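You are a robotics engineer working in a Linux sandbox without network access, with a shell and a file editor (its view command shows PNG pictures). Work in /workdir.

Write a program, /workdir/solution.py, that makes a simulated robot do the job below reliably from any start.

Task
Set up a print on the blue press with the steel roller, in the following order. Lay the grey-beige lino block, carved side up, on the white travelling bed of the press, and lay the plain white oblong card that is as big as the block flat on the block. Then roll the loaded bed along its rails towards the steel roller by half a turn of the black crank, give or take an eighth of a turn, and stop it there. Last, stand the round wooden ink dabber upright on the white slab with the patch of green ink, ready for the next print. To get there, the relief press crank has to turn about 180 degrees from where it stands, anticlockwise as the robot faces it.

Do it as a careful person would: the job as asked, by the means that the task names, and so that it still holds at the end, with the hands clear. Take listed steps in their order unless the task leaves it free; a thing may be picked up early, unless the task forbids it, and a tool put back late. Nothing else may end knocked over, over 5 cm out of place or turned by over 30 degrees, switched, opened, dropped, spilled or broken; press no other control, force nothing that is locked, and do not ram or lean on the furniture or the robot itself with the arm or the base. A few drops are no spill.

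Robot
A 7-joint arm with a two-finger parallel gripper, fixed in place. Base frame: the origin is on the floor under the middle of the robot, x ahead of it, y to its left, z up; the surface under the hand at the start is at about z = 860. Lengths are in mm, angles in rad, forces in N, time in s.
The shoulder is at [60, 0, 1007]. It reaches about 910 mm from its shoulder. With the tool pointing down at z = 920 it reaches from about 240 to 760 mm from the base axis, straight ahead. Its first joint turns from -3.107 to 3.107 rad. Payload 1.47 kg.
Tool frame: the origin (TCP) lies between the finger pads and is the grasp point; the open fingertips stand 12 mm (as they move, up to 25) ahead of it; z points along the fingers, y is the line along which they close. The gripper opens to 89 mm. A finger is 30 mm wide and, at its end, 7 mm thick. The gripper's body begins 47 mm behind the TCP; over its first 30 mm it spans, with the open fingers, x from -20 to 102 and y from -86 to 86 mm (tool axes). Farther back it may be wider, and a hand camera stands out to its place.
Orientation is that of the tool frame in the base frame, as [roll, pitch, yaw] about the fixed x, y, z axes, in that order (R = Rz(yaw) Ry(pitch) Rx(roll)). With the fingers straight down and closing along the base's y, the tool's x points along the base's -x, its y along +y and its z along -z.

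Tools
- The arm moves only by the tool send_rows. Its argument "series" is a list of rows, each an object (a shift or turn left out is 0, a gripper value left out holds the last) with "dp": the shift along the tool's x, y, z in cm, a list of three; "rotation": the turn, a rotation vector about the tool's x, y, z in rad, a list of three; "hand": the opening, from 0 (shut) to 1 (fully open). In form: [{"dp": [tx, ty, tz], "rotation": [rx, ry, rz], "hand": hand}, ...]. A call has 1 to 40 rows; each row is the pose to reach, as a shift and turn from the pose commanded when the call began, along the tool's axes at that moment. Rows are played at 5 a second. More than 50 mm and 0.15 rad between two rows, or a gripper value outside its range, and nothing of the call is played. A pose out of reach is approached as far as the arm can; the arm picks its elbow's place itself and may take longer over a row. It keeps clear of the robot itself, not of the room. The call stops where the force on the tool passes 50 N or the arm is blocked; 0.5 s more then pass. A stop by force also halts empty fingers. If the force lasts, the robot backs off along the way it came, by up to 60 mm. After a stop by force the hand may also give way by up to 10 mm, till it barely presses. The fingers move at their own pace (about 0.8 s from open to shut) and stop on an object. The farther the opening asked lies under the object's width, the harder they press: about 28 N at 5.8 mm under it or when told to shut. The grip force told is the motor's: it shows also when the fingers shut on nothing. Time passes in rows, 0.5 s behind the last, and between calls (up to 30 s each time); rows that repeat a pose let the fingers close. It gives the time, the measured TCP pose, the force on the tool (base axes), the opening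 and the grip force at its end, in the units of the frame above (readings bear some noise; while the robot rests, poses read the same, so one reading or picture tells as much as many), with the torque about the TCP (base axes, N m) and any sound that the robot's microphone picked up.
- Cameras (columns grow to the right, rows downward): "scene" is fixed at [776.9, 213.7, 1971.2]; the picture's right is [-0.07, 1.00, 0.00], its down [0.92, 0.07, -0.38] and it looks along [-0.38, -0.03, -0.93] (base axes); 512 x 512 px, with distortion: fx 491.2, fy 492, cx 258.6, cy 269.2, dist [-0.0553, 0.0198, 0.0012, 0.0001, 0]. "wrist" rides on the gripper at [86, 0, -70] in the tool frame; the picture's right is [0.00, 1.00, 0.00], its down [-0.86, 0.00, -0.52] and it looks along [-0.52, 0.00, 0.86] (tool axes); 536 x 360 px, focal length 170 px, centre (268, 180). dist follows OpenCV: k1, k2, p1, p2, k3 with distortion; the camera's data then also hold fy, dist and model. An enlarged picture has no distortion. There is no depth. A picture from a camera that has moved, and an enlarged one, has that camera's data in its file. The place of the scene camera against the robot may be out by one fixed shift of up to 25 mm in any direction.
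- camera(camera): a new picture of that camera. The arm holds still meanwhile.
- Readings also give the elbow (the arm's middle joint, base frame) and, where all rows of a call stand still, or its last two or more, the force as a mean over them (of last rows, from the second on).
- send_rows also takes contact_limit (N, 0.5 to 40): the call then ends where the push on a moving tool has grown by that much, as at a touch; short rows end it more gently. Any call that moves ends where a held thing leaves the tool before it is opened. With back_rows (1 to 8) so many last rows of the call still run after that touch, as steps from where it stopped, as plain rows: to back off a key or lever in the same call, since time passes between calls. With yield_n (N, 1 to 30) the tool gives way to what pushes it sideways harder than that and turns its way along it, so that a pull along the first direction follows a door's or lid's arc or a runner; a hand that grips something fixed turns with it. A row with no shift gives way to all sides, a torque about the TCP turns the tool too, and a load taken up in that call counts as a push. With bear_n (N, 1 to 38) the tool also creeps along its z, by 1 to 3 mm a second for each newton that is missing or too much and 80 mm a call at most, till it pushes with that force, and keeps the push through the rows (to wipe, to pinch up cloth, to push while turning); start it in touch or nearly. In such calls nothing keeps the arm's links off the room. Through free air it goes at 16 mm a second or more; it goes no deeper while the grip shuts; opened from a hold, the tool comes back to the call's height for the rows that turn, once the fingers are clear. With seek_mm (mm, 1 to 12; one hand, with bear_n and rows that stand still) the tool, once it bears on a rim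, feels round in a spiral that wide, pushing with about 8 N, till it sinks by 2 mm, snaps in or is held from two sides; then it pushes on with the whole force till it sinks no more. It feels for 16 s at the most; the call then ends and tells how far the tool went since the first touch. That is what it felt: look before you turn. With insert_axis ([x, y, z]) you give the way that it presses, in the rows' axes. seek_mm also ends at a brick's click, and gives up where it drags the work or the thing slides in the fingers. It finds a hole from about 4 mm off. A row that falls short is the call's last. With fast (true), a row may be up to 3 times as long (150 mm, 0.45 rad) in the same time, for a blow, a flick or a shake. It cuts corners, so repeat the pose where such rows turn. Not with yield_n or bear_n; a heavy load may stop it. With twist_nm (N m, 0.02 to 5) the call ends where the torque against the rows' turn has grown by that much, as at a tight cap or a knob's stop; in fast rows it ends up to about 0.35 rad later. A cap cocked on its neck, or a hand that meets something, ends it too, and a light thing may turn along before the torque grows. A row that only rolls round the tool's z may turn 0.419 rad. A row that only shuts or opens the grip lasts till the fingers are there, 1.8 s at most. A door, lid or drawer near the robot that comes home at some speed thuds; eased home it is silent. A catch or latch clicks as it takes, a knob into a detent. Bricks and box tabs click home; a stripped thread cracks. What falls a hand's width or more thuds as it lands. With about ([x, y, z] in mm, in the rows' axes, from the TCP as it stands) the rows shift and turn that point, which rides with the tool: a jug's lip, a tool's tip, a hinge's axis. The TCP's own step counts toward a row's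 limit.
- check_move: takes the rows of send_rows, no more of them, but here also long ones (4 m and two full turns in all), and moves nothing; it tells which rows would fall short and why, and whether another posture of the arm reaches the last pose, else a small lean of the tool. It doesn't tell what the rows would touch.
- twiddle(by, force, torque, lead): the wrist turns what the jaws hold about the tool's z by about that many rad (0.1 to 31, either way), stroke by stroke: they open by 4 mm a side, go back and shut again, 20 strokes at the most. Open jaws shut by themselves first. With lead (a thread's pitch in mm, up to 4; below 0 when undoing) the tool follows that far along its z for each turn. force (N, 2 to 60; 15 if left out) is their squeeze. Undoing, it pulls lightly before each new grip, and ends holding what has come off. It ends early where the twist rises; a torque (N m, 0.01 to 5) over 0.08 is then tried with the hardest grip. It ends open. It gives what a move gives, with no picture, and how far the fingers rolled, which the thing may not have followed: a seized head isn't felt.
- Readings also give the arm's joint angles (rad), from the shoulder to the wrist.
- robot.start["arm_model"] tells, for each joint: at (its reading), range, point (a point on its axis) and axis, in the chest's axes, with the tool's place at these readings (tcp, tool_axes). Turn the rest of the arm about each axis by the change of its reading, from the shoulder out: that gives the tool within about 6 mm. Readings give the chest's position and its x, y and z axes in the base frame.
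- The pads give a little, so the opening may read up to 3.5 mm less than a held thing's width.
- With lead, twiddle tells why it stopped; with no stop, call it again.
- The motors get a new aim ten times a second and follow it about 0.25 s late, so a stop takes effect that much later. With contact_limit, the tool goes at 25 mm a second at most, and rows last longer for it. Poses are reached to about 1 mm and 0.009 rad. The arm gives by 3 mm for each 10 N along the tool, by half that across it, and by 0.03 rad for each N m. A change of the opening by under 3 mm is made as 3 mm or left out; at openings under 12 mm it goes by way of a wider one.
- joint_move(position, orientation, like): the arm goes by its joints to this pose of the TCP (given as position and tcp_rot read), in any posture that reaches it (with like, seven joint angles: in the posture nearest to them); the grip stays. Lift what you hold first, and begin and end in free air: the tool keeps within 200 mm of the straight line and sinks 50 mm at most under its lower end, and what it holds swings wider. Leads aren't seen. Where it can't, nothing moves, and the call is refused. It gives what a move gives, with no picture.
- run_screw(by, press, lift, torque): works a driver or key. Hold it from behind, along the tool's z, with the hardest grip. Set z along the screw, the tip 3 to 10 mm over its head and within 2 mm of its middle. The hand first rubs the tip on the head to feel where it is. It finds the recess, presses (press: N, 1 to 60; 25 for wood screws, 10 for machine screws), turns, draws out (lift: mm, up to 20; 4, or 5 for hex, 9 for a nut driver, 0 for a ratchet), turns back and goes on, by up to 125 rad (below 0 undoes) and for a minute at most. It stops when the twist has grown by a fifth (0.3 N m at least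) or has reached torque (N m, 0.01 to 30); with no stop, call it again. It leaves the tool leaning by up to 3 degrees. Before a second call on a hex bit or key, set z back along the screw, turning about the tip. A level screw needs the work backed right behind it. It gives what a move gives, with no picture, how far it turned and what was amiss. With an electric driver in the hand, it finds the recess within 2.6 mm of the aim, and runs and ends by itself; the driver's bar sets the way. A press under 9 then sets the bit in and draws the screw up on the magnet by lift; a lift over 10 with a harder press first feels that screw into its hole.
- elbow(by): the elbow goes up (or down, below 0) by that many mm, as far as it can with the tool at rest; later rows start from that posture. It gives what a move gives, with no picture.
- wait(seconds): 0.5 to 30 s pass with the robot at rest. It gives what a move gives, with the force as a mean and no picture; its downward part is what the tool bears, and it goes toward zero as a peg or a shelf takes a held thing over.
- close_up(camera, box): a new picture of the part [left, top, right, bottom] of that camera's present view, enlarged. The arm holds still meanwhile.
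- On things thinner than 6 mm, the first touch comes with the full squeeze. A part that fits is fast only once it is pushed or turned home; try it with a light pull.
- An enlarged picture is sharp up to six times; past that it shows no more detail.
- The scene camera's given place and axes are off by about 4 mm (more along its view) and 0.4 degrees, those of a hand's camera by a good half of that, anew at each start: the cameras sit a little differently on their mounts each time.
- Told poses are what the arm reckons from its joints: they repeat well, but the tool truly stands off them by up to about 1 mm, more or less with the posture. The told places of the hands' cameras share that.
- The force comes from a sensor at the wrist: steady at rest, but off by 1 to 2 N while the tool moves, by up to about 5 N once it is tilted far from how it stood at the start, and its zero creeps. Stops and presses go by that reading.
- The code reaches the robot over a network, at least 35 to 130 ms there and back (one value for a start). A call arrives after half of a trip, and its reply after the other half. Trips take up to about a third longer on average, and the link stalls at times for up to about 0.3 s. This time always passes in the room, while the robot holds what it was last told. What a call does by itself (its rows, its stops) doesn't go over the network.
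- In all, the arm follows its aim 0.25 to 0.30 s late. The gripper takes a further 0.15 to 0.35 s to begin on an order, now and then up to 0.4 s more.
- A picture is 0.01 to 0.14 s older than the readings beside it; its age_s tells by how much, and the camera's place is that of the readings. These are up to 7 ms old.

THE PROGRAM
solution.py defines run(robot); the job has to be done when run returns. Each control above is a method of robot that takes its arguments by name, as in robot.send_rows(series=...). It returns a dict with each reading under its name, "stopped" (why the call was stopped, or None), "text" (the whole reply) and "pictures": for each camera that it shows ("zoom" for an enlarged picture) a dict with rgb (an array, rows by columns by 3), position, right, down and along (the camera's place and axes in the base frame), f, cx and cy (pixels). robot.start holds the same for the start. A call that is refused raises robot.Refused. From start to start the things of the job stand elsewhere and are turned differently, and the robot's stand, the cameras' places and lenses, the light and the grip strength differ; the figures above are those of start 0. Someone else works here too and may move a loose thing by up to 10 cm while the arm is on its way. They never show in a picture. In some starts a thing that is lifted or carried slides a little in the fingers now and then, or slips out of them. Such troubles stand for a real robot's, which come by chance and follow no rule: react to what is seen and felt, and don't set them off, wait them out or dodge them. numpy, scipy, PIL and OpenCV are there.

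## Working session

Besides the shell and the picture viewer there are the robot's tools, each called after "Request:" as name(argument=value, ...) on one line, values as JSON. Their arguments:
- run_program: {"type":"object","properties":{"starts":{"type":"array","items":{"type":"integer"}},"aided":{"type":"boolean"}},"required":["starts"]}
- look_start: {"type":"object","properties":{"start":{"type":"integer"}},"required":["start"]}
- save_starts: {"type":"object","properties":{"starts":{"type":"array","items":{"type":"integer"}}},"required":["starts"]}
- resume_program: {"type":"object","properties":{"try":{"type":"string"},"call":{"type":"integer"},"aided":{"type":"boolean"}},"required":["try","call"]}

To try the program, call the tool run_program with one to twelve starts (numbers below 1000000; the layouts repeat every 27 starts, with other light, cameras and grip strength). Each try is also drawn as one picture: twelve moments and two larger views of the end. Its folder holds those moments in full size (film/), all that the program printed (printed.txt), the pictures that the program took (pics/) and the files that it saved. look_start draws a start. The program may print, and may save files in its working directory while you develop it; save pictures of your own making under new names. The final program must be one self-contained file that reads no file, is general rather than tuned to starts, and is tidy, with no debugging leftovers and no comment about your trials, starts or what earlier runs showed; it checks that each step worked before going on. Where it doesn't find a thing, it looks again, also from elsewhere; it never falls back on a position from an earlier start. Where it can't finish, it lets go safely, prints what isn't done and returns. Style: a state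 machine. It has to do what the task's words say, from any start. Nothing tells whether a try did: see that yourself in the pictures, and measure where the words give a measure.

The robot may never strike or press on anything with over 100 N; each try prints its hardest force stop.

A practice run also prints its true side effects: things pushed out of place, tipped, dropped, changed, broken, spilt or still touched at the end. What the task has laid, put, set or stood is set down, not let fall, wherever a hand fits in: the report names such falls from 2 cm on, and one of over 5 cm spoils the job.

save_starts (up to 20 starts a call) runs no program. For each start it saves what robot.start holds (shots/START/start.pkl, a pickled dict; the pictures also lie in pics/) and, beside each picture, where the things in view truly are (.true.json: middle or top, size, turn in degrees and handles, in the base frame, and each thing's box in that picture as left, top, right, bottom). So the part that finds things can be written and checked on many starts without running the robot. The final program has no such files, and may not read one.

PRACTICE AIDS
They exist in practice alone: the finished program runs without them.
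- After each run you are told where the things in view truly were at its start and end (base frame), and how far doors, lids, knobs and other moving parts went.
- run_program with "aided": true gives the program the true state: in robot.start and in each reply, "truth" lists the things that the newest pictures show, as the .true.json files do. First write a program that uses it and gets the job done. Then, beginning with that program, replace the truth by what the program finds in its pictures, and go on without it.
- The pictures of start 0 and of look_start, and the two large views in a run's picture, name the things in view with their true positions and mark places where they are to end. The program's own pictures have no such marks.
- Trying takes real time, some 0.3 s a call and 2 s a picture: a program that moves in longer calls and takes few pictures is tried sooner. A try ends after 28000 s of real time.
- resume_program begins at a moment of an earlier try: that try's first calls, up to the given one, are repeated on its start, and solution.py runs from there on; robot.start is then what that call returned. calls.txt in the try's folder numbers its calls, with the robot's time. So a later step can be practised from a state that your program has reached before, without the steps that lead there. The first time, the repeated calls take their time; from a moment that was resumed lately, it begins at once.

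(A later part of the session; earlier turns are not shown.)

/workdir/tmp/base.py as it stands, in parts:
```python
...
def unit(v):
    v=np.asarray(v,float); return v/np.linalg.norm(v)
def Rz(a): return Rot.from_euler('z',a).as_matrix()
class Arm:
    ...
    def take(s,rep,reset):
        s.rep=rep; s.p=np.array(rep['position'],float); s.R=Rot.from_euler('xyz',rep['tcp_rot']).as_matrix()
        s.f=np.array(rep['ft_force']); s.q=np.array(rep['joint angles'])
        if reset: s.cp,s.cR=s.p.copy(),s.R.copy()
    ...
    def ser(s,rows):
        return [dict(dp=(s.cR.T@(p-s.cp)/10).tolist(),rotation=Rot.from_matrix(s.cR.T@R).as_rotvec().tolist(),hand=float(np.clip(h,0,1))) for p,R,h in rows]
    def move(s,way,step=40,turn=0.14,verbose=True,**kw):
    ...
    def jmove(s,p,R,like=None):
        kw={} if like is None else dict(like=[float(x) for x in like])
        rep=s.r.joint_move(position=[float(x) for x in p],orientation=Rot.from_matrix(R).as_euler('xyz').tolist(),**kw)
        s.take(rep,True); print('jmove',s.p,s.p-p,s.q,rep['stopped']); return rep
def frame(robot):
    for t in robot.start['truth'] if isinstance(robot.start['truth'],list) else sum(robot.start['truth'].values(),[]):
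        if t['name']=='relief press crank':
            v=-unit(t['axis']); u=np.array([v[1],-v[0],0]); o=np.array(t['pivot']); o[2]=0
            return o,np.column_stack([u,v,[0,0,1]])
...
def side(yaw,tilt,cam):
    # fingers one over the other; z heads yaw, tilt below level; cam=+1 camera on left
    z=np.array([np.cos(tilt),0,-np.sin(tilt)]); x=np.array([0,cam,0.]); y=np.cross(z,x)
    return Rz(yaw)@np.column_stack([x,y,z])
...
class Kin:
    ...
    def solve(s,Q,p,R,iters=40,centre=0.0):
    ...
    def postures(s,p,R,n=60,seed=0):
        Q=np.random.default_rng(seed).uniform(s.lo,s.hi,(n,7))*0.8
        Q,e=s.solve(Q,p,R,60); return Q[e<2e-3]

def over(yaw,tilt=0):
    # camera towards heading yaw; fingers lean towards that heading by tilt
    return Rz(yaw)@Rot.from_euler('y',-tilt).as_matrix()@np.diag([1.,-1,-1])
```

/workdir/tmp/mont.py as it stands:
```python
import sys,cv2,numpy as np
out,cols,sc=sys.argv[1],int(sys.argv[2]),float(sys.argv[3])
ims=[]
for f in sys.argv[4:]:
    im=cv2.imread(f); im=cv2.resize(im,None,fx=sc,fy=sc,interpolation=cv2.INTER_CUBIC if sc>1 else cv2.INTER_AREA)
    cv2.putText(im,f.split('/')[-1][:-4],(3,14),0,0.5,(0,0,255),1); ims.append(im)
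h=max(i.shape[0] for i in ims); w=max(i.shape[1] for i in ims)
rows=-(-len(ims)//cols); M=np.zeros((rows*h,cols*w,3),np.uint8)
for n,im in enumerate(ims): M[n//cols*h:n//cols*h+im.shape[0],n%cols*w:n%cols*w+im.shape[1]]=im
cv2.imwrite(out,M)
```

View /workdir/tmp/a.png

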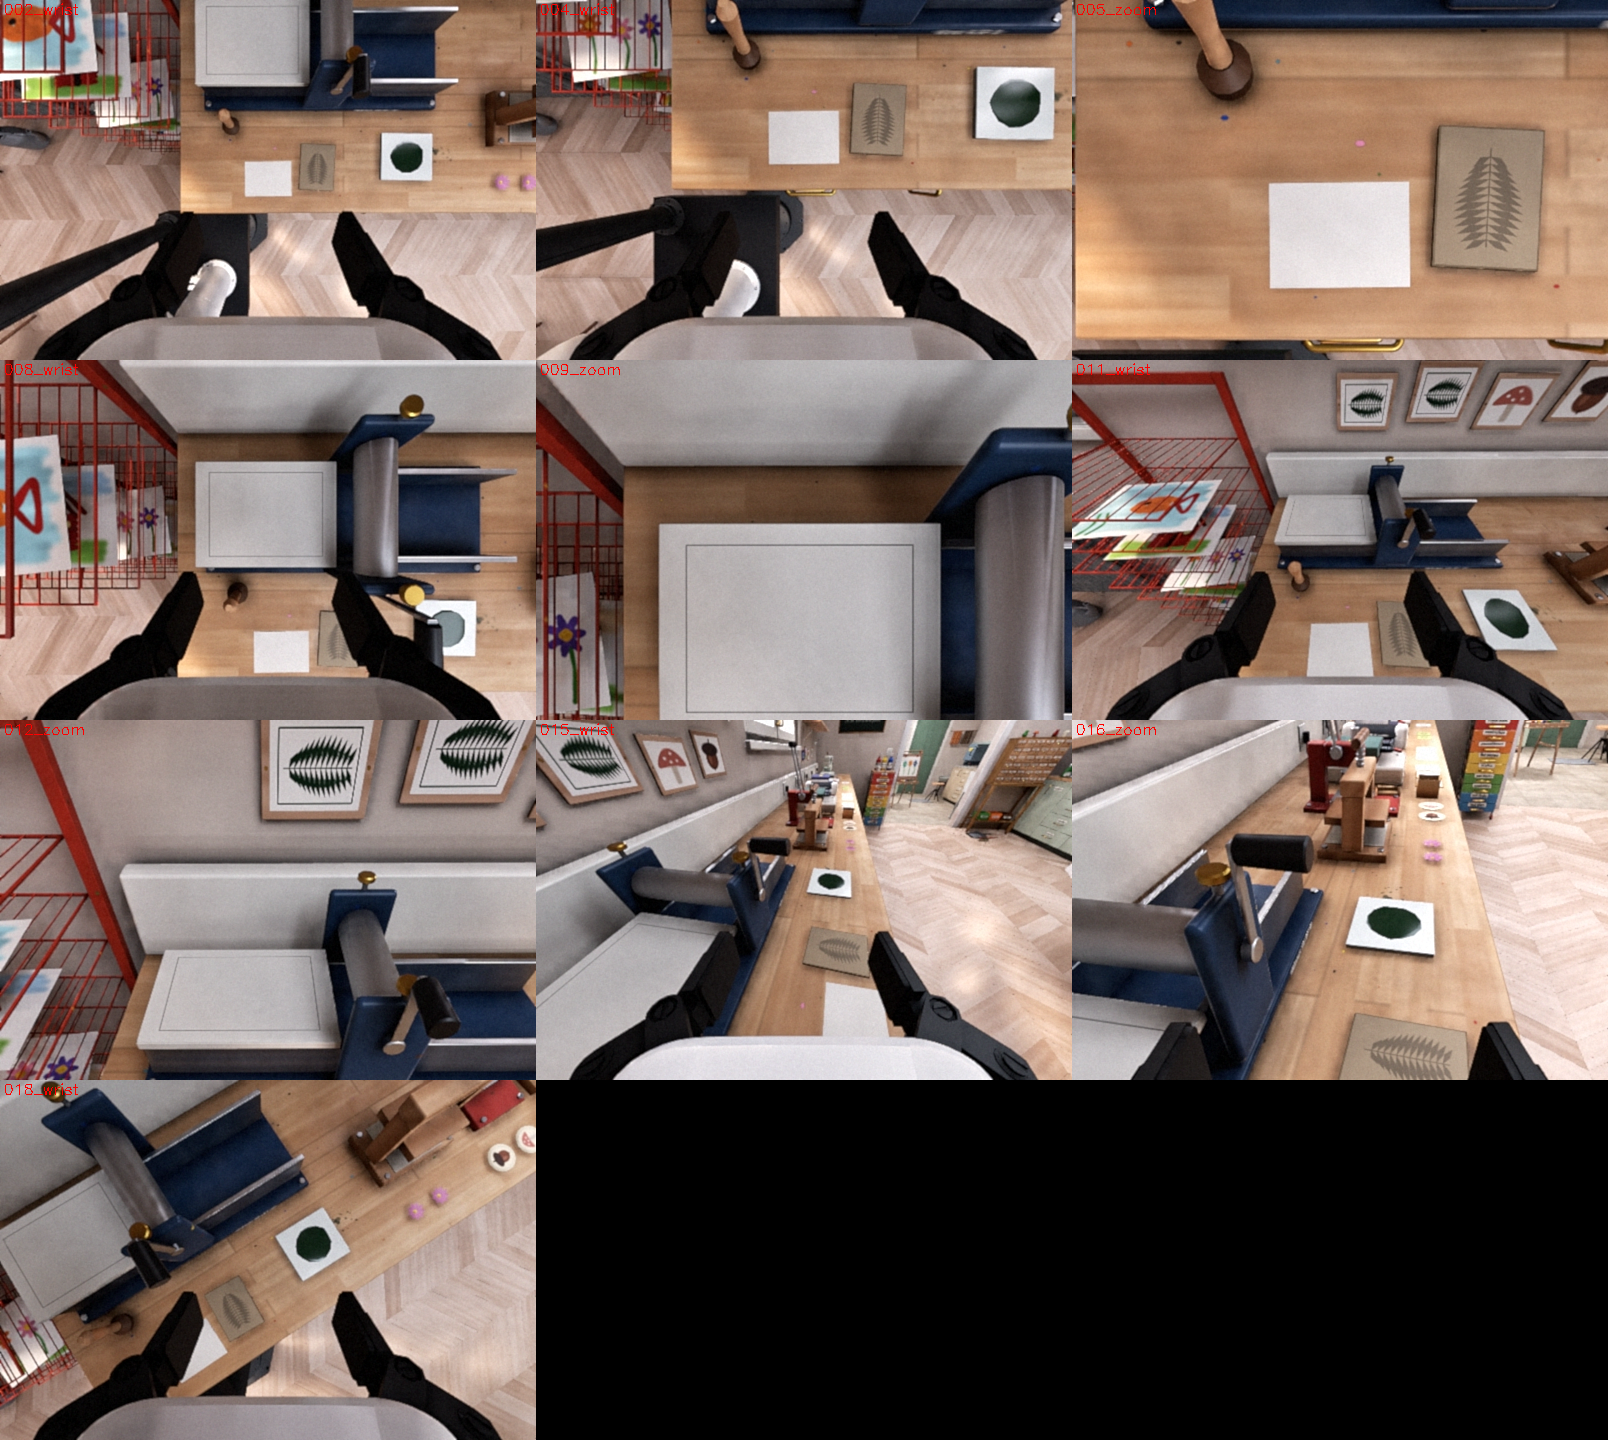

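```bash
cd /workdir; cat tmp/base.py > tmp/t.py; cat >> tmp/t.py <<'E'
pics=pickle.load(open('runs/005_start4/pics.pkl','rb'))
o=np.array([360,620,0.])
def ray(c,x,y): return unit(c['right']*(x-c['cx'])/c['f']+c['down']*(y-c['cy'])/c['f']+c['along'])
def on(i,x,y,z):
    c=pics[i]; r=ray(c,x,y); return c['position']+r*(z-c['position'][2])/r[2]-o
def onv(i,x,y,v):
    c=pics[i]; r=ray(c,x,y); return c['position']+r*(v+620-c['position'][1])/r[1]-o
def onu(i,x,y,u):
    c=pics[i]; r=ray(c,x,y); return c['position']+r*(u+360-c['position'][0])/r[0]-o
def tri(*obs):
    A=0;b=0
    for i,x,y in obs:
        r=ray(pics[i],x,y); M=np.eye(3)-np.outer(r,r); A=A+M; b=b+M@pics[i]['position']
    return np.linalg.solve(A,b)-o
print('edge',on(2,100,338,860),on(2,500,339,860),'left',on(2,3,300,860))
print('card',on(2,197,183,861),on(2,338,287,861))
print('bed',on(4,659-536,523-360,946),on(4,940-536,523-360,946),'frame',on(4,686-536,545-360,946),on(4,913-536,545-360,946),on(4,686-536,712-360,946))
print('back',on(4,700-536,466-360,860),on(4,625-536,466-360,860))
print('upstand',onv(6,125,867-720,160))
print('base',on(1,709-536,31,872),on(1,1061-536,31,872))
print('handle',onu(8,1232-1072,836-720,0),onu(8,1232-1072,870-720,0),onu(8,1308-1072,838-720,0),onu(8,1308-1072,872-720,0))
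print('hub',onu(8,1257-1072,950-720,0),'arm top',onu(8,1222-1072,845-720,0),'brass',onu(8,1213-1072,874-720,0))
print('frame',tri((6,352,998-720),(8,1187-1072,925-720)),tri((6,330,892-720),(4,997-536,429-360)))
print('rack',tri((5,1222-1072,373-360),(5,1222-1072,373-360.1),(3,0,100)))
print('rack leaf',tri((5,1221-1072,479-360),(3,58,436-360)),tri((5,1180-1072,524-360),(3,72,568-360)))
print('dab top',tri((1,725-536,8),(3,229,605-360),(5,1295-1072,567-360)))
print('drawer handle',tri((2,1310-1072,348),(0,250,214)))
print('wood press',on(0,490,146,860),on(0,490,96,860))
print([p['position']-o for p in pics])
def ortho(c,u0,u1,v0,v1,z,s=1):
    U,V=np.meshgrid(np.arange(u0,u1,s),np.arange(v1,v0,-s)); X=np.stack([U,V,0*U+z],-1)+o-c['position']
    d=X@c['along']; return cv2.remap(c['rgb'],(c['cx']+c['f']*(X@c['right'])/d).astype('f'),(c['cy']+c['f']*(X@c['down'])/d).astype('f'),cv2.INTER_LINEAR)
cv2.imwrite('tmp/a.png',cv2.resize(np.hstack([pics[8]['rgb'],pics[6]['rgb']])[...,::-1],None,fx=1.7,fy=1.7,interpolation=cv2.INTER_CUBIC))
# shelf
S=[pickle.load(open(f'shots/{i}/start.pkl','rb')) for i in (6,18)]
E
python3 tmp/t.py
```

```text
edge [-275.57 -379.25  860.  ] [  70.45 -379.3   860.  ] left [-359.57 -346.56  860.  ]
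card [-191.63 -245.47  861.  ] [ -69.95 -334.76  861.  ]
bed [-283.92   89.4   946.  ] [-44.77  89.85 946.  ] frame [-260.92   70.74  946.  ] [-67.68  71.11 946.  ] [-260.79  -71.49  946.  ]
back [-275.46  191.53  860.  ] [-358.21  191.38  860.  ]
upstand [-333.29  160.   1034.61]
base [-288.29 -116.49  872.  ] [ 294.67 -115.62  872.  ]
handle [   0.   -122.74 1073.34] [   0.   -117.32 1049.11] [   0.   -173.53 1075.36] [   0.   -172.   1052.24]
hub [   0.   -123.41  977.77] arm top [   0.   -114.23 1066.76] brass [   0.   -102.01 1044.77]
frame [ -52.36 -109.32 1036.86] [ -43.02  111.43 1023.77]
rack [-274.5   -22.52 1205.59]
rack leaf [-472.34  109.43  984.72] [-456.23  -86.83  993.32]
dab top [-225.57 -155.78  946.05]
drawer handle [-168.78 -387.47  842.91]
wood press [ 447.4  -204.01  860.  ] [446.63 -73.88 860.  ]
[array([-130.7, -292. , 1304.1]), array([-130. , -362.7, 1154.2]), array([-130. , -362.6, 1154.2]), array([-160. ,  -43.1, 1235.9]), array([-160.1,  -43. , 1235.9]), array([-130. , -338.1, 1254.4]), array([-130.1, -338.2, 1254.6]), array([-203.5, -229.8, 1157.8]), array([-203.4, -229.8, 1157.7]), array([ 103. , -221.1, 1251.9]), array([-285.3, -374.5, 1901.5])]
```

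```bash
cd /workdir; cat tmp/base.py > solution.py; cat >> solution.py <<'E'
def run(robot):
    a=Arm(robot); k=Kin(robot.start); d=np.radians
    p=np.array([420,0,1150]);R=side(0,d(60),1)
    Q=k.postures(p,R,100); q=Q[np.argmin(np.abs(Q[:,2])+np.abs(Q[:,4])*.5)]
    a.jmove(p,R,q)
    out=[]
    for tilt in (15,30,45,60):
        for r in (220,270,320,380,450):
            line=''
            for yaw in (0,30,60,90,-30,-60,-90):
                p=np.array([60+r,0,860]); R=side(d(yaw),d(tilt),1)
                t=robot.check_move(series=a.ser([(p,R,.5)]))['text']
                out.append((tilt,r,yaw,t))
                line+=' '+('ok' if 'every row' in t else '--' if 'no clear' in t else 'jm')
            print(tilt,r,line)
    pickle.dump(out,open('out.pkl','wb'))
E
```

```text
(no output)
```

Request:
run_program(starts=[4])

```text
start 4: the program ran to its end; ended at 24 s after 141 calls; force stops 0; side effects: none; picture: runs/006_start4/film.png
truly, at the start (base frame, mm): lino block middle [356.0, 360.0, 863.0], turned -93.0 degrees; relief press bed top top [197.0, 620.0, 946.0], turned 0.0 degrees; printing card middle [230.0, 330.0, 860.0], turned 1.0 degrees; relief press crank middle [360.0, 612.0, 984.0], turned to 0.0 degrees (shut 0.0, open 667.0); ink dabber middle [136.0, 464.0, 907.0], turned -116.0 degrees; ink slab middle [584.0, 386.0, 864.0], turned 179.0 degrees
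truly, at the end (base frame, mm): lino block middle [356.0, 360.0, 863.0], turned -93.0 degrees; relief press bed top top [197.0, 620.0, 946.0], turned 0.0 degrees; printing card middle [230.0, 330.0, 860.0], turned 1.0 degrees; relief press crank middle [360.0, 612.0, 984.0], turned to 0.0 degrees (shut 0.0, open 667.0); ink dabber middle [136.0, 464.0, 907.0], turned -116.0 degrees; ink slab middle [584.0, 386.0, 864.0], turned 179.0 degrees
truly, parts that move: relief press crank turns from 0 (shut) to 667 (open) degrees: 0 at the start, 0 to 0 on the way, 0 at the end
jmove [ 419.8   -0.2 1149.7] [-0.2 -0.2 -0.3] [-0.06 -0.79  0.04  2.37  0.05  1.04 -1.61] None
15 220  -- jm ok ok -- ok ok
15 270  -- jm ok ok -- ok ok
15 320  -- ok ok ok ok ok ok
15 380  jm ok ok ok ok ok ok
15 450  ok ok ok ok ok ok ok
30 220  -- jm ok ok -- ok ok
30 270  -- jm ok ok -- ok ok
30 320  -- ok ok ok ok ok ok
30 380  ok ok ok ok ok ok ok
30 450  ok ok ok ok ok ok ok
45 220  -- jm ok ok -- ok ok
45 270  -- jm ok ok -- ok ok
45 320  ok ok ok ok ok ok ok
45 380  ok ok ok ok ok ok ok
45 450  ok ok ok ok ok ok ok
60 220  jm jm ok ok jm ok ok
60 270  jm ok ok ok ok ok ok
60 320  ok ok ok ok ok ok ok
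60 380  ok ok ok ok ok ok ok
60 450  ok ok ok ok ok ok ok
```

```bash
cd /workdir; cat tmp/base.py > tmp/t.py; cat >> tmp/t.py <<'E'
out=pickle.load(open('runs/006_start4/out.pkl','rb'))
s=pickle.load(open('shots/4/start.pkl','rb')); k=Kin(s); d=np.radians
for tilt,r,yaw,t in out:
    if 'every' not in t and tilt in (30,60): print(tilt,r,yaw,t[24:])
# shelf edge
import json
def plane(i,px,o,F):
    c=pickle.load(open(f'shots/{i}/start.pkl','rb'))['pictures']['scene']
    r=c['right']*(px[0]-c['cx'])/c['f']+c['down']*(px[1]-c['cy'])/c['f']+c['along']
    return (F.T@(c['position']-o))[1:],(F.T@r)[1:]
L=[]
for i,px in [(18,(432,300)),(0,(420,415)),(24,(200,415)),(6,(428,200)),(3,(455,350))]:
    cr=[t for t in json.load(open(f'shots/{i}/pics/000_scene.true.json'))['things'] if 'crank' in t['name']][0]
    v=-unit(cr['axis']); u=np.array([v[1],-v[0],0]); o=np.array(cr['pivot']); o[2]=0
    p,r=plane(i,px,o,np.column_stack([u,v,[0,0,1]])); L.append((p,unit(r))); print(p,unit(r))
A=sum(np.eye(2)-np.outer(r,r) for p,r in L); b=sum((np.eye(2)-np.outer(r,r))@p for p,r in L); print('shelf edge',np.linalg.solve(A,b))
E
python3 tmp/t.py
```

```text
30 220 0 (row 1: joint 2, 4 at its end (1 is at the shoulder); short by 139.0 mm and 0.244 rad; no clear posture reaches the last pose from here; it does with the tool turned by [0.0, 0.524, 0.0] rad about the base axes)
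30 220 30 (row 1: the arm would meet the robot's body; short by 146.0 mm and 0.332 rad; another posture of the arm reaches the last pose)
30 220 -30 (row 1: joint 4 at its end (1 is at the shoulder); short by 123.0 mm and 0.279 rad; no clear posture reaches the last pose from here; it does with the tool turned by [-0.105, 0.07, -0.227] rad about the base axes)
30 270 0 (row 1: joint 4 at its end (1 is at the shoulder); short by 118.0 mm and 0.209 rad; no clear posture reaches the last pose from here; it does with the tool turned by [0.0, 0.524, 0.0] rad about the base axes)
30 270 30 (row 1: joint 2, 4 at its end (1 is at the shoulder); short by 99.0 mm and 0.244 rad; another posture of the arm reaches the last pose)
30 270 -30 (row 1: joint 4 at its end (1 is at the shoulder); short by 97.0 mm and 0.227 rad; no clear posture reaches the last pose from here; it does with the tool turned by [-0.175, -0.122, -0.157] rad about the base axes)
30 320 0 (row 1: the arm would meet the robot's body; short by 34.0 mm and 0.052 rad; no clear posture reaches the last pose from here; it does with the tool turned by [0.0, 0.262, 0.0] rad about the base axes)
60 220 0 (row 1: joint 2, 4 at its end (1 is at the shoulder); short by 62.0 mm and 0.0 rad; another posture of the arm reaches the last pose)
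60 220 30 (row 1: joint 2, 4 at its end (1 is at the shoulder); short by 46.0 mm and 0.07 rad; another posture of the arm reaches the last pose)
60 220 -30 (row 1: joint 2, 4 at its end (1 is at the shoulder); short by 34.0 mm and 0.052 rad; another posture of the arm reaches the last pose)
60 270 0 (row 1: joint 4 at its end (1 is at the shoulder); short by 20.0 mm and 0.0 rad; another posture of the arm reaches the last pose)
[-195.9 2289.5] [ 0.24 -0.97]
[ -19.37 1971.2 ] [ 0.13 -0.99]
[ -79.97 1917.4 ] [ 0.21 -0.98]
[-158.6 1969. ] [ 0.29 -0.96]
[-164.7 2000.9] [ 0.33 -0.94]
shelf edge [  51.82 1327.77]
```

```bash
cd /workdir; cat >> tmp/base.py <<'E'
def tip(g): return -29.9+55*np.sqrt(1-((g/2-9)/55)**2)
d=np.radians
class Dev:
    def __init__(s,robot):
        s.robot=robot; s.a=Arm(robot); s.k=Kin(robot.start) if 'arm_model' in robot.start else None
        s.T={}
        robot.start['truth']=robot.start.get('truth',[])+robot.camera(camera='scene')['truth']
        s.o,s.F=frame(robot); s.yaw=np.arctan2(s.F[1,0],s.F[0,0]); s.pics=[]
    def P(s,u,v,z): return s.o+s.F@[u,v,z]
    def truth(s,name,cam='wrist'):
        r=s.robot.camera(camera=cam); s.pics.extend(r['pictures'].values())
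        for t in r['truth']:
            if name in t['name']:
                c=s.F.T@(np.array(t['centre'])-s.o); y=(t.get('yaw',0)-np.degrees(s.yaw)+90)%180-90
                print('  TRUTH',name,c,y,'tilt',t.get('tilt'),t.get('foot_top_z'),t.get('now')); return c,d(y)
        if cam=='wrist': return s.truth(name,'scene')
        print('  no truth',name)
    def go(s,p,R):
        Q=s.k.postures(p,R,100); q=Q[np.argmin(np.abs(Q[:,2])+np.abs(Q[:,4])*.5+np.abs(Q[:,6])*.3+3*(Q[:,5]<0))]
        print('like',q); return s.a.jmove(p,R,q)
    def zoom(s,p,half=40,cam='scene'):
        c=s.robot.start['pictures'][cam]; x=p-c['position']; z=x@c['along']; u=c['cx']+c['f']*(x@c['right'])/z; v=c['cy']+c['f']*(x@c['down'])/z
        u=np.clip(u,half,511-half);v=np.clip(v,half,511-half)
        return s.robot.close_up(camera=cam,box=[int(u-half),int(v-half),int(u+half),int(v+half)])
E
cat tmp/base.py > solution.py; cat >> solution.py <<'E'
def run(robot):
    D=Dev(robot); a=D.a; P=D.P; F=D.F
    def drag(name,top,c0,y0,c1,y1,g,N):
        R0=F@over(y0); R1=F@over(y1); z=top+tip(g)
        a.move([(P(*c0,z+40),R0,g/89),(P(*c0,z+6),R0)])
        r=a.move([(P(*c0,z-4),R0)],step=2,contact_limit=3); print('touch',a.p[2]-tip(g),r['moment'])
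        z=a.p[2]
        r=a.move([(a.cp,a.cR)]*4,bear_n=N); print('bear',a.p[2]-tip(g),r['moment'])
        a.take(r,True); z=a.p[2]
        r=a.move([(P(*c1,z),R1)],step=8,turn=0.08,bear_n=N); print(r['moment'])
        a.take(r,True)
        a.move([(P(*c1,z+40),R1)])
        print('wanted',c1,np.degrees(y1-y0)); return D.truth(name)
    D.go(P(-4,-270,1000),F@over(d(0)))
    c,y=D.truth('block')
    c,y=drag('block',866,c[:2],d(-3),c[:2]+[30,0],d(-3),75,6)
    c,y=drag('block',866,c[:2],d(-3),c[:2],d(42),75,6)
    c,y=drag('block',866,c[:2],y+d(90) if y<0 else y-d(90),c[:2]+[0,-70],d(90),75,6)
    c,y=D.truth('card')
    c,y=drag('card',861,c[:2],d(90),c[:2]+[30,0],d(90),75,6)
    c,y=drag('card',861,c[:2],d(90),c[:2],d(60),75,6)
    c,y=drag('card',861,c[:2],d(60),c[:2]+[-50,-50],d(90),75,6)
E
```

```text
(no output)
```

Request:
run_program(starts=[4], aided=true)

```text
start 4: the program ran to its end; ended at 56 s after 40 calls; force stops 0; side effects: none; picture: runs/007_start4/film.png
truly, at the start (base frame, mm): lino block middle [356.0, 360.0, 863.0], turned -93.0 degrees; relief press bed top top [197.0, 620.0, 946.0], turned 0.0 degrees; printing card middle [230.0, 330.0, 860.0], turned 1.0 degrees; relief press crank middle [360.0, 612.0, 984.0], turned to 0.0 degrees (shut 0.0, open 667.0); ink dabber middle [136.0, 464.0, 907.0], turned -116.0 degrees; ink slab middle [584.0, 386.0, 864.0], turned 179.0 degrees
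truly, at the end (base frame, mm): lino block middle [358.0, 360.0, 863.0], turned -92.0 degrees; relief press bed top top [197.0, 620.0, 946.0], turned 0.0 degrees; printing card middle [216.0, 299.0, 860.0], turned 13.0 degrees; relief press crank middle [360.0, 612.0, 984.0], turned to 0.0 degrees (shut 0.0, open 667.0); ink dabber middle [136.0, 464.0, 907.0], turned -116.0 degrees; ink slab middle [584.0, 386.0, 864.0], turned 179.0 degrees; lino drawer middle [247.0, 483.0, 711.0], slid to 0.0 (shut 0.0, open 416.0); relief press bed middle [197.0, 620.0, 940.0], slid to 0.0 (shut 0.0, open 326.0)
truly, parts that move: relief press crank turns from 0 (shut) to 667 (open) degrees: 0 at the start, 0 to 0 on the way, 0 at the end; relief press bed slides from 0 (shut) to 326 (open) mm: 0 at the start, 0 to 0 on the way, 0 at the end; lino drawer slides from 0 (shut) to 416 (open) mm: 0 at the start, 0 to 0 on the way, 0 at the end; card drawer slides from 0 (shut) to 416 (open) mm: 0 at the start, 0 to 0 on the way, 0 at the end
he tool got
touch 860.7601232994813 [0.03, 0.03, 0.01]
move t 44.5 p [249.5 332.1 877.6] err [ 0.   0.2 -0.3] rerr [0.11 0.   0.  ] f [ 0.1 -0.8  5.5] gap 75.9 1.7 q [ 0.84 -0.16  0.21  2.49  0.04  0.81 -0.56] None []
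bear 860.4601232994813 [0.02, 0.06, 0.02]
move t 47.3 p [250.5 332.8 877.8] err [0.5 0.8 0.2] rerr [-0.02 -0.03  0.1 ] f [-0.5  0.   6. ] gap 75.3 1.1 q [ 0.79 -0.16  0.26  2.49  0.06  0.81 -0.04] None []
[0.08, 0.12, -0.06]
move t 48.2 p [249.5 330.2 913.2] err [-0.5 -1.8 -4.4] rerr [-0.14 -0.02  0.1 ] f [ 0.1 -0.9  0.1] gap 74.5 0.2 q [ 0.79 -0.24  0.25  2.44  0.07  0.93 -0.06] None []
wanted [-110. -288.] -30.000000000000004
  TRUTH card [-108. -286.  860.] -2.0 tilt 0 [860.0, 861.0] None
move t 49.5 p [250.9 332.6 880.2] err [-1.1  -1.4  -3.94] rerr [-0.33  0.23  0.1 ] f [ 0.  -0.6  0.2] gap 74.5 0.1 q [ 0.78 -0.16  0.26  2.48  0.06  0.83 -0.04] None []
move t 50.9 p [251.7 333.2 878.4] err [-0.3  -0.8   4.26] rerr [-0.21  0.09  0.1 ] f [-0.5 -0.2  1.1] gap 74.5 0.0 q [ 0.78 -0.16  0.26  2.48  0.06  0.82 -0.04] stopped in row 4: the force on the tool changed by as much as was asked; the commanded pose now lies on the row's line, as far along as the tool got []
SHORT time_s: 50.9 | position: [251.7, 333.2, 878.4] | tcp_rot: [-3.142, 0.004, 1.049] | ft_force: [-0.5, -0.2, 1.1] | moment: [0.0, -0.04, 0.01] | finger_gap: 74.5 | finger_force: 0.0 | joint angles: [0.784, -0.157, 0.264, 2.48, 0.056, 0.819, -0.044] | elbow: [53.0, 13.1, 1304.0] | joints allow a turn about the tool's z of: [3.142, -2.967] | chest position: [0.2, 0.1, 1007.0] | chest axes: [[1.0, 0.0, 0.0], [0.0, 1.0, 0.0], [0.0, 0.0, 1.0]] | stopped in row 4: the force on the tool changed by as much as was asked; the commanded pose now lies on the row's line, as far along as the tool got
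touch 861.2601232994813 [0.0, -0.04, 0.01]
move t 52.4 p [251.4 333.3 878. ] err [-0.3  0.1 -0.4] rerr [ 0.16 -0.17  0.  ] f [-0.4 -0.8  5.4] gap 74.8 1.0 q [ 0.78 -0.16  0.27  2.48  0.06  0.81 -0.04] None []
bear 860.8601232994813 [-0.01, -0.04, 0.0]
move t 54.9 p [202.5 285.4 877.7] err [ 0.5  1.4 -0.3] rerr [ 0.11 -0.32 -0.28] f [1.2 1.5 5.5] gap 75.3 0.9 q [ 0.9  -0.4   0.21  2.7   0.11  0.83 -0.54] None []
[0.08, -0.03, 0.03]
move t 56.0 p [201.1 281.8 915.1] err [-0.9 -2.2 -2.9] rerr [-0.29  0.21  0.18] f [-0.2 -0.3  0.1] gap 74.5 0.1 q [ 0.9  -0.48  0.2   2.64  0.11  0.98 -0.56] None []
wanted [-158. -336.] 30.000000000000004
  TRUTH card [-144. -321.  860.] 13.0 tilt 0 [860.0, 861.0] None
```

```bash
cd /workdir; sed -i "s/print('SHORT',rep\['text'\].replace('\\\\n',' | ')); return rep/return rep/" tmp/base.py; grep -n "return rep" tmp/base.py; grep -v SHORT runs/007_start4/printed.txt | sed 's/ q \[[^]]*\]//; s/stopped in row.*/TOUCH/' | cut -c1-160 | head -50;  cd runs/007_start4/pics; python3 ../../../tmp/mont.py ../../../tmp/a.png 3 1 $(ls *wrist.png | tail -8 | head -6)
```

```text
36:                return rep
37:        return rep
41:        s.take(rep,True); print('jmove',s.p,s.p-p,s.q,rep['stopped']); return rep
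like [ 0.83 -0.06  0.03  2.01  0.    1.19  0.87]
jmove [ 356.1  350.1 1000.1] [0.1 0.1 0.1] [ 0.95 -0.05 -0.08  2.   -0.01  1.19  0.87] None
  TRUTH block [  -4. -260.  863.] 87.0 tilt 0 [860.0, 866.0] None
move t 6.2 p [355.9 360.2 889.1] err [-0.1   0.2  -0.04] rerr [ 0.1   0.11 -0.09] f [ 0.3 -0.2  0.4] gap 74.8 0.0 None []
move t 7.9 p [355.9 360.3 883.1] err [-0.1   0.3   3.96] rerr [ 0.09 -0.   -0.09] f [0.6 0.  0.9] gap 74.8 0.7 TOUCH
touch 865.9601232994813 [0.01, 0.09, 0.02]
move t 9.4 p [355.9 360.8 882.6] err [ 0.   0.5 -0.5] rerr [-0.06  0.   -0.  ] f [-1.2 -1.7  6.9] gap 75.9 2.3 None []
bear 865.4601232994813 [-0.12, 0.15, -0.01]
move t 11.1 p [385.9 360.5 882.6] err [-0.1  0.5  0. ] rerr [ 0.21 -0.01  0.02] f [-3.3  0.5  5.5] gap 75.6 1.5 None []
[0.07, 0.08, 0.03]
move t 12.2 p [386.2 358.7 919.8] err [ 0.2 -1.3 -2.8] rerr [ 0.21 -0.01 -0.09] f [ 0.1 -0.2 -0.1] gap 74.8 0.0 None []
wanted [  26. -260.] 0.0
  TRUTH block [  -4. -260.  863.] 87.0 tilt 0 [860.0, 866.0] None
move t 13.5 p [355.4 359.3 885.8] err [-0.6  -0.7  -3.34] rerr [0.1  0.11 0.02] f [ 0.  -0.3  0.2] gap 74.8 0.0 None []
move t 15.1 p [355.6 359.2 883.1] err [-0.4  -0.8   3.96] rerr [ 0.09 -0.   -0.09] f [0.2 0.1 1.3] gap 74.8 0.0 TOUCH
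touch 865.9601232994813 [-0.04, 0.05, -0.01]
move t 16.6 p [355.7 359.1 882.7] err [ 0.1 -0.1 -0.4] rerr [0. 0. 0.] f [-2.1 -0.5  5.4] gap 75.6 1.8 None []
bear 865.5601232994813 [-0.12, 0.08, -0.05]
move t 19.3 p [357.5 359.7 882.4] err [ 1.5 -0.3 -0.3] rerr [0.23 0.05 0.11] f [0.6 0.4 7. ] gap 75.6 1.5 None []
[0.04, 0.09, -0.16]
move t 20.4 p [354.3 360.3 919.5] err [-1.7  0.3 -3.2] rerr [-0.48 -0.12  0.17] f [ 0.3 -0.1  0.1] gap 74.8 0.0 None []
wanted [  -4. -260.] 45.0
  TRUTH block [  -4. -260.  863.] 87.0 tilt 0 [860.0, 866.0] None
move t 22.7 p [354.6 360.1 886.3] err [-1.4   0.1  -2.84] rerr [-0.21 -0.1  -0.21] f [ 0.3 -0.5 -0.1] gap 74.8 0.0 None []
move t 24.2 p [354.8 360.1 883.1] err [-1.2   0.1   3.96] rerr [-0.1  -0.11 -0.09] f [ 0.1 -0.8  1.3] gap 74.8 0.1 TOUCH
touch 865.9601232994813 [0.06, 0.05, 0.02]
move t 25.7 p [354.9 360.6 882.7] err [ 0.1  0.5 -0.4] rerr [-0.    0.    0.11] f [-0.8 -1.4  5.5] gap 75.6 2.4 None []
bear 865.5601232994813 [0.01, 0.13, 0.01]
move t 30.6 p [356.8 292.1 882.5] err [ 0.8  2.1 -0.2] rerr [ 0.17 -0.02  0.13] f [0.2 3.1 6.5] gap 75.6 2.1 None []
[0.17, 0.07, -0.02]
move t 31.7 p [355.  287.3 919. ] err [-1.  -2.7 -3.7] rerr [-0.29  0.21  0.01] f [ 0.2 -0.4 -0.1] gap 74.8 0.2 None []
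wanted [  -4. -330.] 93.0
  TRUTH block [  -4. -260.  863.] 87.0 tilt 0 [860.0, 866.0] None
  TRUTH card [-130. -290.  860.] 1.0 tilt 0 [860.0, 861.0] None
move t 33.9 p [228.7 327.7 880.6] err [-1.3  -2.3  -3.54] rerr [-0.4   0.21  0.01] f [-0.1 -0.3  0. ] gap 74.8 0.0 None []
move t 35.3 p [229.4 328.2 878.1] err [-0.6  -1.8   3.96] rerr [-0.29  0.09  0.01] f [-0.5 -0.6  1.2] gap 74.8 0.4 TOUCH
touch 860.9601232994813 [0.06, -0.06, -0.01]
move t 36.8 p [229.5 328.5 877.7] err [ 0.1  0.3 -0.4] rerr [ 0.17 -0.13  0.  ] f [-0.1 -1.2  5.6] gap 75.3 1.6 None []
bear 860.5601232994813 [0.04, -0.03, 0.0]
move t 39.0 p [260.3 329.6 877.6] err [ 0.3 -0.4 -0.1] rerr [-0.17  0.32 -0.28] f [-0.6  0.   4.9] gap 75.6 0.8 None []
[0.04, 0.05, 0.0]
move t 40.1 p [259.4 329.3 915.4] err [-0.6 -0.7 -2.3] rerr [ 0.   -0.03  0.18] f [-0.1 -0.5  0.6] gap 75.3 0.1 None []
wanted [-100. -290.] 0.0
  TRUTH card [-110. -288.  860.] 0.0 tilt 0 [860.0, 861.0] None
move t 41.4 p [249.3 331.  882.5] err [-0.7  -1.   -1.64] rerr [-0.17 -0.02  0.18] f [ 0.3 -0.1  0.3] gap 75.3 0.1 None []
move t 43.0 p [249.5 331.9 877.9] err [-0.5  -0.1   3.76] rerr [-0.11 -0.09  0.18] f [-0.1 -0.3  1.3] gap 75.3 0.2 TOUCH
touch 860.7601232994813 [0.03, 0.03, 0.01]
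move t 44.5 p [249.5 332.1 877.6] err [ 0.   0.2 -0.3] rerr [0.11 0.   0.  ] f [ 0.1 -0.8  5.5] gap 75.9 1.7 None []
bear 860.4601232994813 [0.02, 0.06, 0.02]
move t 47.3 p [250.5 332.8 877.8] err [0.5 0.8 0.2] rerr [-0.02 -0.03  0.1 ] f [-0.5  0.   6. ] gap 75.3 1.1 None []
```

View /workdir/tmp/a.png

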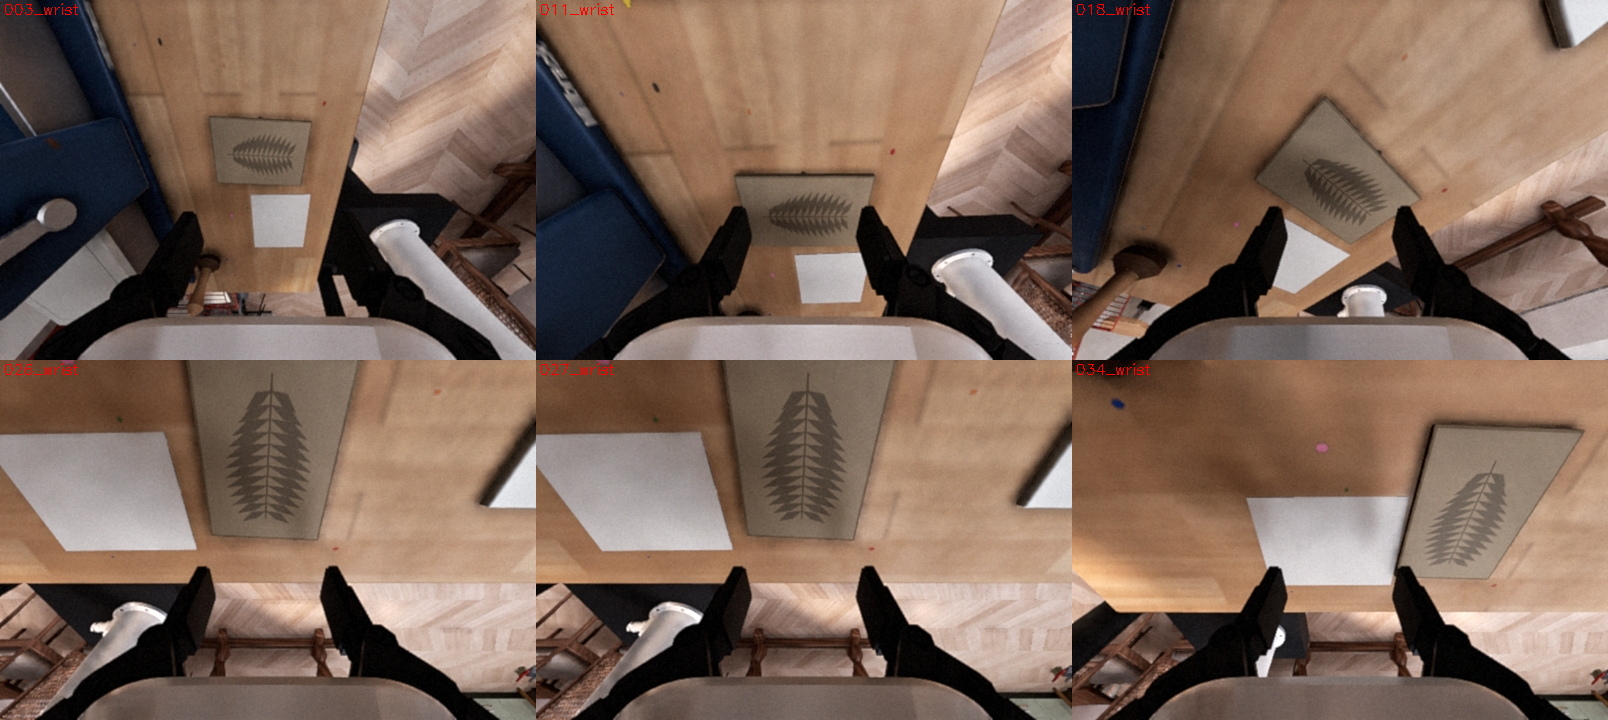

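```bash
cd /workdir; cat tmp/base.py > solution.py; cat >> solution.py <<'E'
def run(robot):
    D=Dev(robot); a=D.a; P=D.P; F=D.F
    def drag(name,top,c0,y0,c1,y1,g,N,t):
        R0=F@over(y0,t); R1=F@over(y1,t); off=np.array([-15 if t else 0,0,tip(g)])
        W=lambda c,z,R:(P(*c,z)-R@off,R)
        a.move([W(c0,top+40,R0)+(g/89,),W(c0,top+6,R0)],verbose=False)
        r=a.move([W(c0,top-6,R0)],step=2,contact_limit=3,verbose=False); print('tilt',np.degrees(t),'N',N,'touch',(a.p+R0@off)[2])
        r=a.move([(a.cp,a.cR)]*4,bear_n=N,verbose=False); f0=a.f
        a.take(r,True); z=(a.p+R0@off)[2]
        r=a.move([W(c1,z,R1)],step=8,turn=0.08,bear_n=N,verbose=False); print('force',f0,a.f,r['moment'])
        a.take(r,True)
        a.move([W(c1,z+40,R1)],verbose=False)
        print('wanted',c1,np.degrees(y1-y0)); return D.truth(name)
    D.go(P(-4,-290,1000),F@over(d(90),.3))
    c,y=D.truth('block')
    for t in (15,30,45):
        c,y=drag('block',866,c[:2],d(90),c[:2]+[20,0],d(90),60,6,d(t))
    c,y=drag('block',866,c[:2],d(90),c[:2],d(60),60,6,d(30))
    c,y=D.truth('card')
    for t,N,dx in ((0,3,-30),(0,8,30),(15,6,-30),(30,6,30)):
        c,y=drag('card',861,c[:2],d(90),c[:2]+[dx,0],d(90),75,N,d(t))
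    c,y=drag('card',861,c[:2],d(90),c[:2],d(60),75,6,d(30))
E
```

```text
(no output)
```

Request:
run_program(starts=[1], aided=true)

```text
start 1: the program ran to its end; ended at 72 s after 58 calls; force stops 0; side effects: none; picture: runs/008_start1/film.png
truly, at the start (base frame, mm): lino block middle [624.0, 25.0, 863.0], turned 135.0 degrees; relief press bed top top [684.0, 334.0, 946.0], turned -45.0 degrees; printing card middle [502.0, 106.0, 860.0], turned -44.0 degrees; relief press crank middle [793.0, 213.0, 984.0], turned to 0.0 degrees (shut 0.0, open 667.0); ink dabber middle [414.0, 303.0, 907.0], turned 174.0 degrees; ink slab middle [795.0, -68.0, 864.0], turned 9.0 degrees
truly, at the end (base frame, mm): lino block middle [578.0, -29.0, 863.0], turned 135.0 degrees; relief press bed top top [684.0, 334.0, 946.0], turned -45.0 degrees; printing card middle [508.0, 110.0, 860.0], turned -46.0 degrees; relief press crank middle [793.0, 213.0, 984.0], turned to 0.0 degrees (shut 0.0, open 667.0); ink dabber middle [414.0, 303.0, 907.0], turned 174.0 degrees; ink slab middle [795.0, -68.0, 864.0], turned 9.0 degrees; relief press bed middle [684.0, 334.0, 940.0], slid to 0.0 (shut 0.0, open 326.0)
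truly, parts that move: relief press crank turns from 0 (shut) to 667 (open) degrees: 0 at the start, 0 to 0 on the way, 0 at the end; relief press bed slides from 0 (shut) to 326 (open) mm: 0 at the start, 0 to 0 on the way, 0 at the end; lino drawer slides from 0 (shut) to 416 (open) mm: 0 at the start, 0 to 0 on the way, 0 at the end
like [-0.03  0.04 -0.02  1.97  0.27  0.95 -0.97]
jmove [ 591.1   17.  1000. ] [-0.01  0.23  0.  ] [-0.22  0.04  0.17  1.97  0.26  0.95 -0.97] None
  TRUTH block [  13.44 -260.92  863.  ] 0.0 tilt 0 [860.0, 866.0] None
tilt 14.999999999999998 N 6 touch 861.1979309413471
force [-2.1 -1.1  5.5] [-2.5  1.9  5.6] [0.07, 0.13, -0.02]
wanted [  33.44 -260.92] 0.0
  TRUTH block [  19.09 -331.63  863.  ] 0.0 tilt 0 [860.0, 866.0] None
tilt 29.999999999999996 N 6 touch 867.0714381670444
force [-2.5 -1.7  5.1] [-2.7  2.3  6.2] [0.09, 0.16, 0.0]
wanted [  39.09 -331.63] 0.0
  TRUTH block [  19.09 -331.63  863.  ] 0.0 tilt 0 [860.0, 866.0] None
tilt 45.0 N 6 touch 866.7914895284567
force [-2.7 -1.8  6.3] [-3.   1.9  6.8] [0.1, 0.11, 0.01]
wanted [  39.09 -331.63] 0.0
  TRUTH block [  19.09 -331.63  863.  ] 0.0 tilt 0 [860.0, 866.0] None
tilt 29.999999999999996 N 6 touch 866.9714381670444
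force [-2.3 -1.9  5.1] [-2.2 -0.3  7.1] [0.18, 0.14, 0.1]
wanted [  19.09 -331.63] -30.000000000000004
  TRUTH block [  19.09 -331.63  863.  ] 0.0 tilt 0 [860.0, 866.0] None
  TRUTH card [-130.11 -289.91  860.  ] 1.0 tilt 0 [860.0, 861.0] None
tilt 0.0 N 3 touch 861.9601232994813
force [-0.6 -0.3  2.8] [0.7 0.1 3.7] [-0.04, -0.12, 0.0]
wanted [-160.11 -289.91] 0.0
  TRUTH card [-149.2  -289.21  860.  ] 1.0 tilt 0 [860.0, 861.0] None
tilt 0.0 N 8 touch 862.1601232994813
force [-1.5 -1.1  7.6] [0.2 1.1 8.4] [0.05, -0.07, -0.01]
wanted [-119.2  -289.21] 0.0
  TRUTH card [-128.69 -288.5   860.  ] 1.0 tilt 0 [860.0, 861.0] None
tilt 14.999999999999998 N 6 touch 861.961864759021
force [-1.7 -1.7  5.4] [ 1.3 -1.7  4.9] [-0.12, -0.04, 0.01]
wanted [-158.69 -288.5 ] 0.0
  TRUTH card [-148.49 -285.67  860.  ] 1.0 tilt 0 [860.0, 861.0] None
tilt 29.999999999999996 N 6 touch 862.1564313596178
force [-1.6 -1.1  5.4] [1.1 1.1 5.7] [0.05, -0.02, 0.08]
wanted [-118.49 -285.67] 0.0
  TRUTH card [-129.4  -283.55  860.  ] 1.0 tilt 0 [860.0, 861.0] None
tilt 29.999999999999996 N 6 touch 862.0564313596178
force [-1.9 -1.2  5.4] [-0.1  0.1  6.8] [-0.02, 0.02, 0.03]
wanted [-129.4  -283.55] -30.000000000000004
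  TRUTH card [-128.69 -282.84  860.  ] -1.0 tilt 0 [860.0, 861.0] None
```

```bash
cd /workdir; cat $(ls -d runs/* | tail -1)/printed.txt
```

```text
like [-0.03  0.04 -0.02  1.97  0.27  0.95 -0.97]
jmove [ 591.1   17.  1000. ] [-0.01  0.23  0.  ] [-0.22  0.04  0.17  1.97  0.26  0.95 -0.97] None
  TRUTH block [  13.44 -260.92  863.  ] 0.0 tilt 0 [860.0, 866.0] None
tilt 14.999999999999998 N 6 touch 861.1979309413471
force [-2.1 -1.1  5.5] [-2.5  1.9  5.6] [0.07, 0.13, -0.02]
wanted [  33.44 -260.92] 0.0
  TRUTH block [  19.09 -331.63  863.  ] 0.0 tilt 0 [860.0, 866.0] None
tilt 29.999999999999996 N 6 touch 867.0714381670444
force [-2.5 -1.7  5.1] [-2.7  2.3  6.2] [0.09, 0.16, 0.0]
wanted [  39.09 -331.63] 0.0
  TRUTH block [  19.09 -331.63  863.  ] 0.0 tilt 0 [860.0, 866.0] None
tilt 45.0 N 6 touch 866.7914895284567
force [-2.7 -1.8  6.3] [-3.   1.9  6.8] [0.1, 0.11, 0.01]
wanted [  39.09 -331.63] 0.0
  TRUTH block [  19.09 -331.63  863.  ] 0.0 tilt 0 [860.0, 866.0] None
tilt 29.999999999999996 N 6 touch 866.9714381670444
force [-2.3 -1.9  5.1] [-2.2 -0.3  7.1] [0.18, 0.14, 0.1]
wanted [  19.09 -331.63] -30.000000000000004
  TRUTH block [  19.09 -331.63  863.  ] 0.0 tilt 0 [860.0, 866.0] None
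  TRUTH card [-130.11 -289.91  860.  ] 1.0 tilt 0 [860.0, 861.0] None
tilt 0.0 N 3 touch 861.9601232994813
force [-0.6 -0.3  2.8] [0.7 0.1 3.7] [-0.04, -0.12, 0.0]
wanted [-160.11 -289.91] 0.0
  TRUTH card [-149.2  -289.21  860.  ] 1.0 tilt 0 [860.0, 861.0] None
tilt 0.0 N 8 touch 862.1601232994813
force [-1.5 -1.1  7.6] [0.2 1.1 8.4] [0.05, -0.07, -0.01]
wanted [-119.2  -289.21] 0.0
  TRUTH card [-128.69 -288.5   860.  ] 1.0 tilt 0 [860.0, 861.0] None
tilt 14.999999999999998 N 6 touch 861.961864759021
force [-1.7 -1.7  5.4] [ 1.3 -1.7  4.9] [-0.12, -0.04, 0.01]
wanted [-158.69 -288.5 ] 0.0
  TRUTH card [-148.49 -285.67  860.  ] 1.0 tilt 0 [860.0, 861.0] None
tilt 29.999999999999996 N 6 touch 862.1564313596178
force [-1.6 -1.1  5.4] [1.1 1.1 5.7] [0.05, -0.02, 0.08]
wanted [-118.49 -285.67] 0.0
  TRUTH card [-129.4  -283.55  860.  ] 1.0 tilt 0 [860.0, 861.0] None
tilt 29.999999999999996 N 6 touch 862.0564313596178
force [-1.9 -1.2  5.4] [-0.1  0.1  6.8] [-0.02, 0.02, 0.03]
wanted [-129.4  -283.55] -30.000000000000004
  TRUTH card [-128.69 -282.84  860.  ] -1.0 tilt 0 [860.0, 861.0] None
```

```bash
cd /workdir; cat >> tmp/base.py <<'E'
def dirv(a): return np.array([np.cos(a),np.sin(a)])
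E
cat tmp/base.py > solution.py; cat >> solution.py <<'E'
def run(robot):
    D=Dev(robot); a=D.a; P=D.P; F=D.F
    def push(name,p0,y0,path,g,N):
        # y0: camera heading
        off=np.array([0,0,tip(g)])
        W=lambda c,z,y:(P(*c,z)-F@over(y)@off,F@over(y))
        a.move([W(p0,900,y0)+(g/89,),W(p0,868,y0)],verbose=False)
        r=a.move([W(p0,854,y0)],step=2,contact_limit=3,verbose=False); z=a.p[2]-tip(g); print('touch',z)
        if N:
            r=a.move([(a.cp,a.cR)]*3,bear_n=N,verbose=False); f0=a.f
            a.take(r,True); z=a.p[2]-tip(g)
            r=a.move([W(c,z,y) for c,y in path],step=8,turn=0.08,bear_n=N,verbose=False)
        else:
            z+=2; f0=a.f
            r=a.move([W(p0,z,y0)]+[W(c,z,y) for c,y in path],step=8,turn=0.08,verbose=False)
        print('force',f0,a.f,r['moment'],a.p[2]-tip(g))
        a.take(r,True)
        a.move([W(path[-1][0],z+40,path[-1][1])],verbose=False)
        return D.truth(name)
    D.go(P(-4,-290,1000),F@over(d(90),.3))
    c,y=D.truth('card')
    c,y=push('card',c[:2]+[0,45+15+10],d(90),[(c[:2]+[0,45+15-20],d(90))],75,3); print('expected dv -20')
    c,y=push('card',c[:2]+[-60-25,0],d(0),[(c[:2]+[-60-15+15,0],d(0))],60,2); print('expected du +15')
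    p=c[:2]+[0,45+15]
    c,y=push('card',p+[0,12],d(90),[(p,d(90)),(p+[-5,-35],d(70))],89,2); print('expected -20 deg')
    c,y=D.truth('block')
    p=c[:2]+[0,45+15]
    c,y=push('block',p+[0,12],d(90),[(p+[0,-20],d(90))],75,0); print('expected dv -20')
    for i in range(2):
        c0=c[:2]; s=1 if i==0 else -1
        def at(an,off): return c0+Rz(y+an)[:2,:2]@(s*np.array([50,45+15+off]))
        c,y=push('block',at(0,10),d(90)+y,[(at(-d(t),0),d(90-t)+y) for t in range(0,46,5)],0,0); print('arc -45')
E
```

```text
(no output)
```

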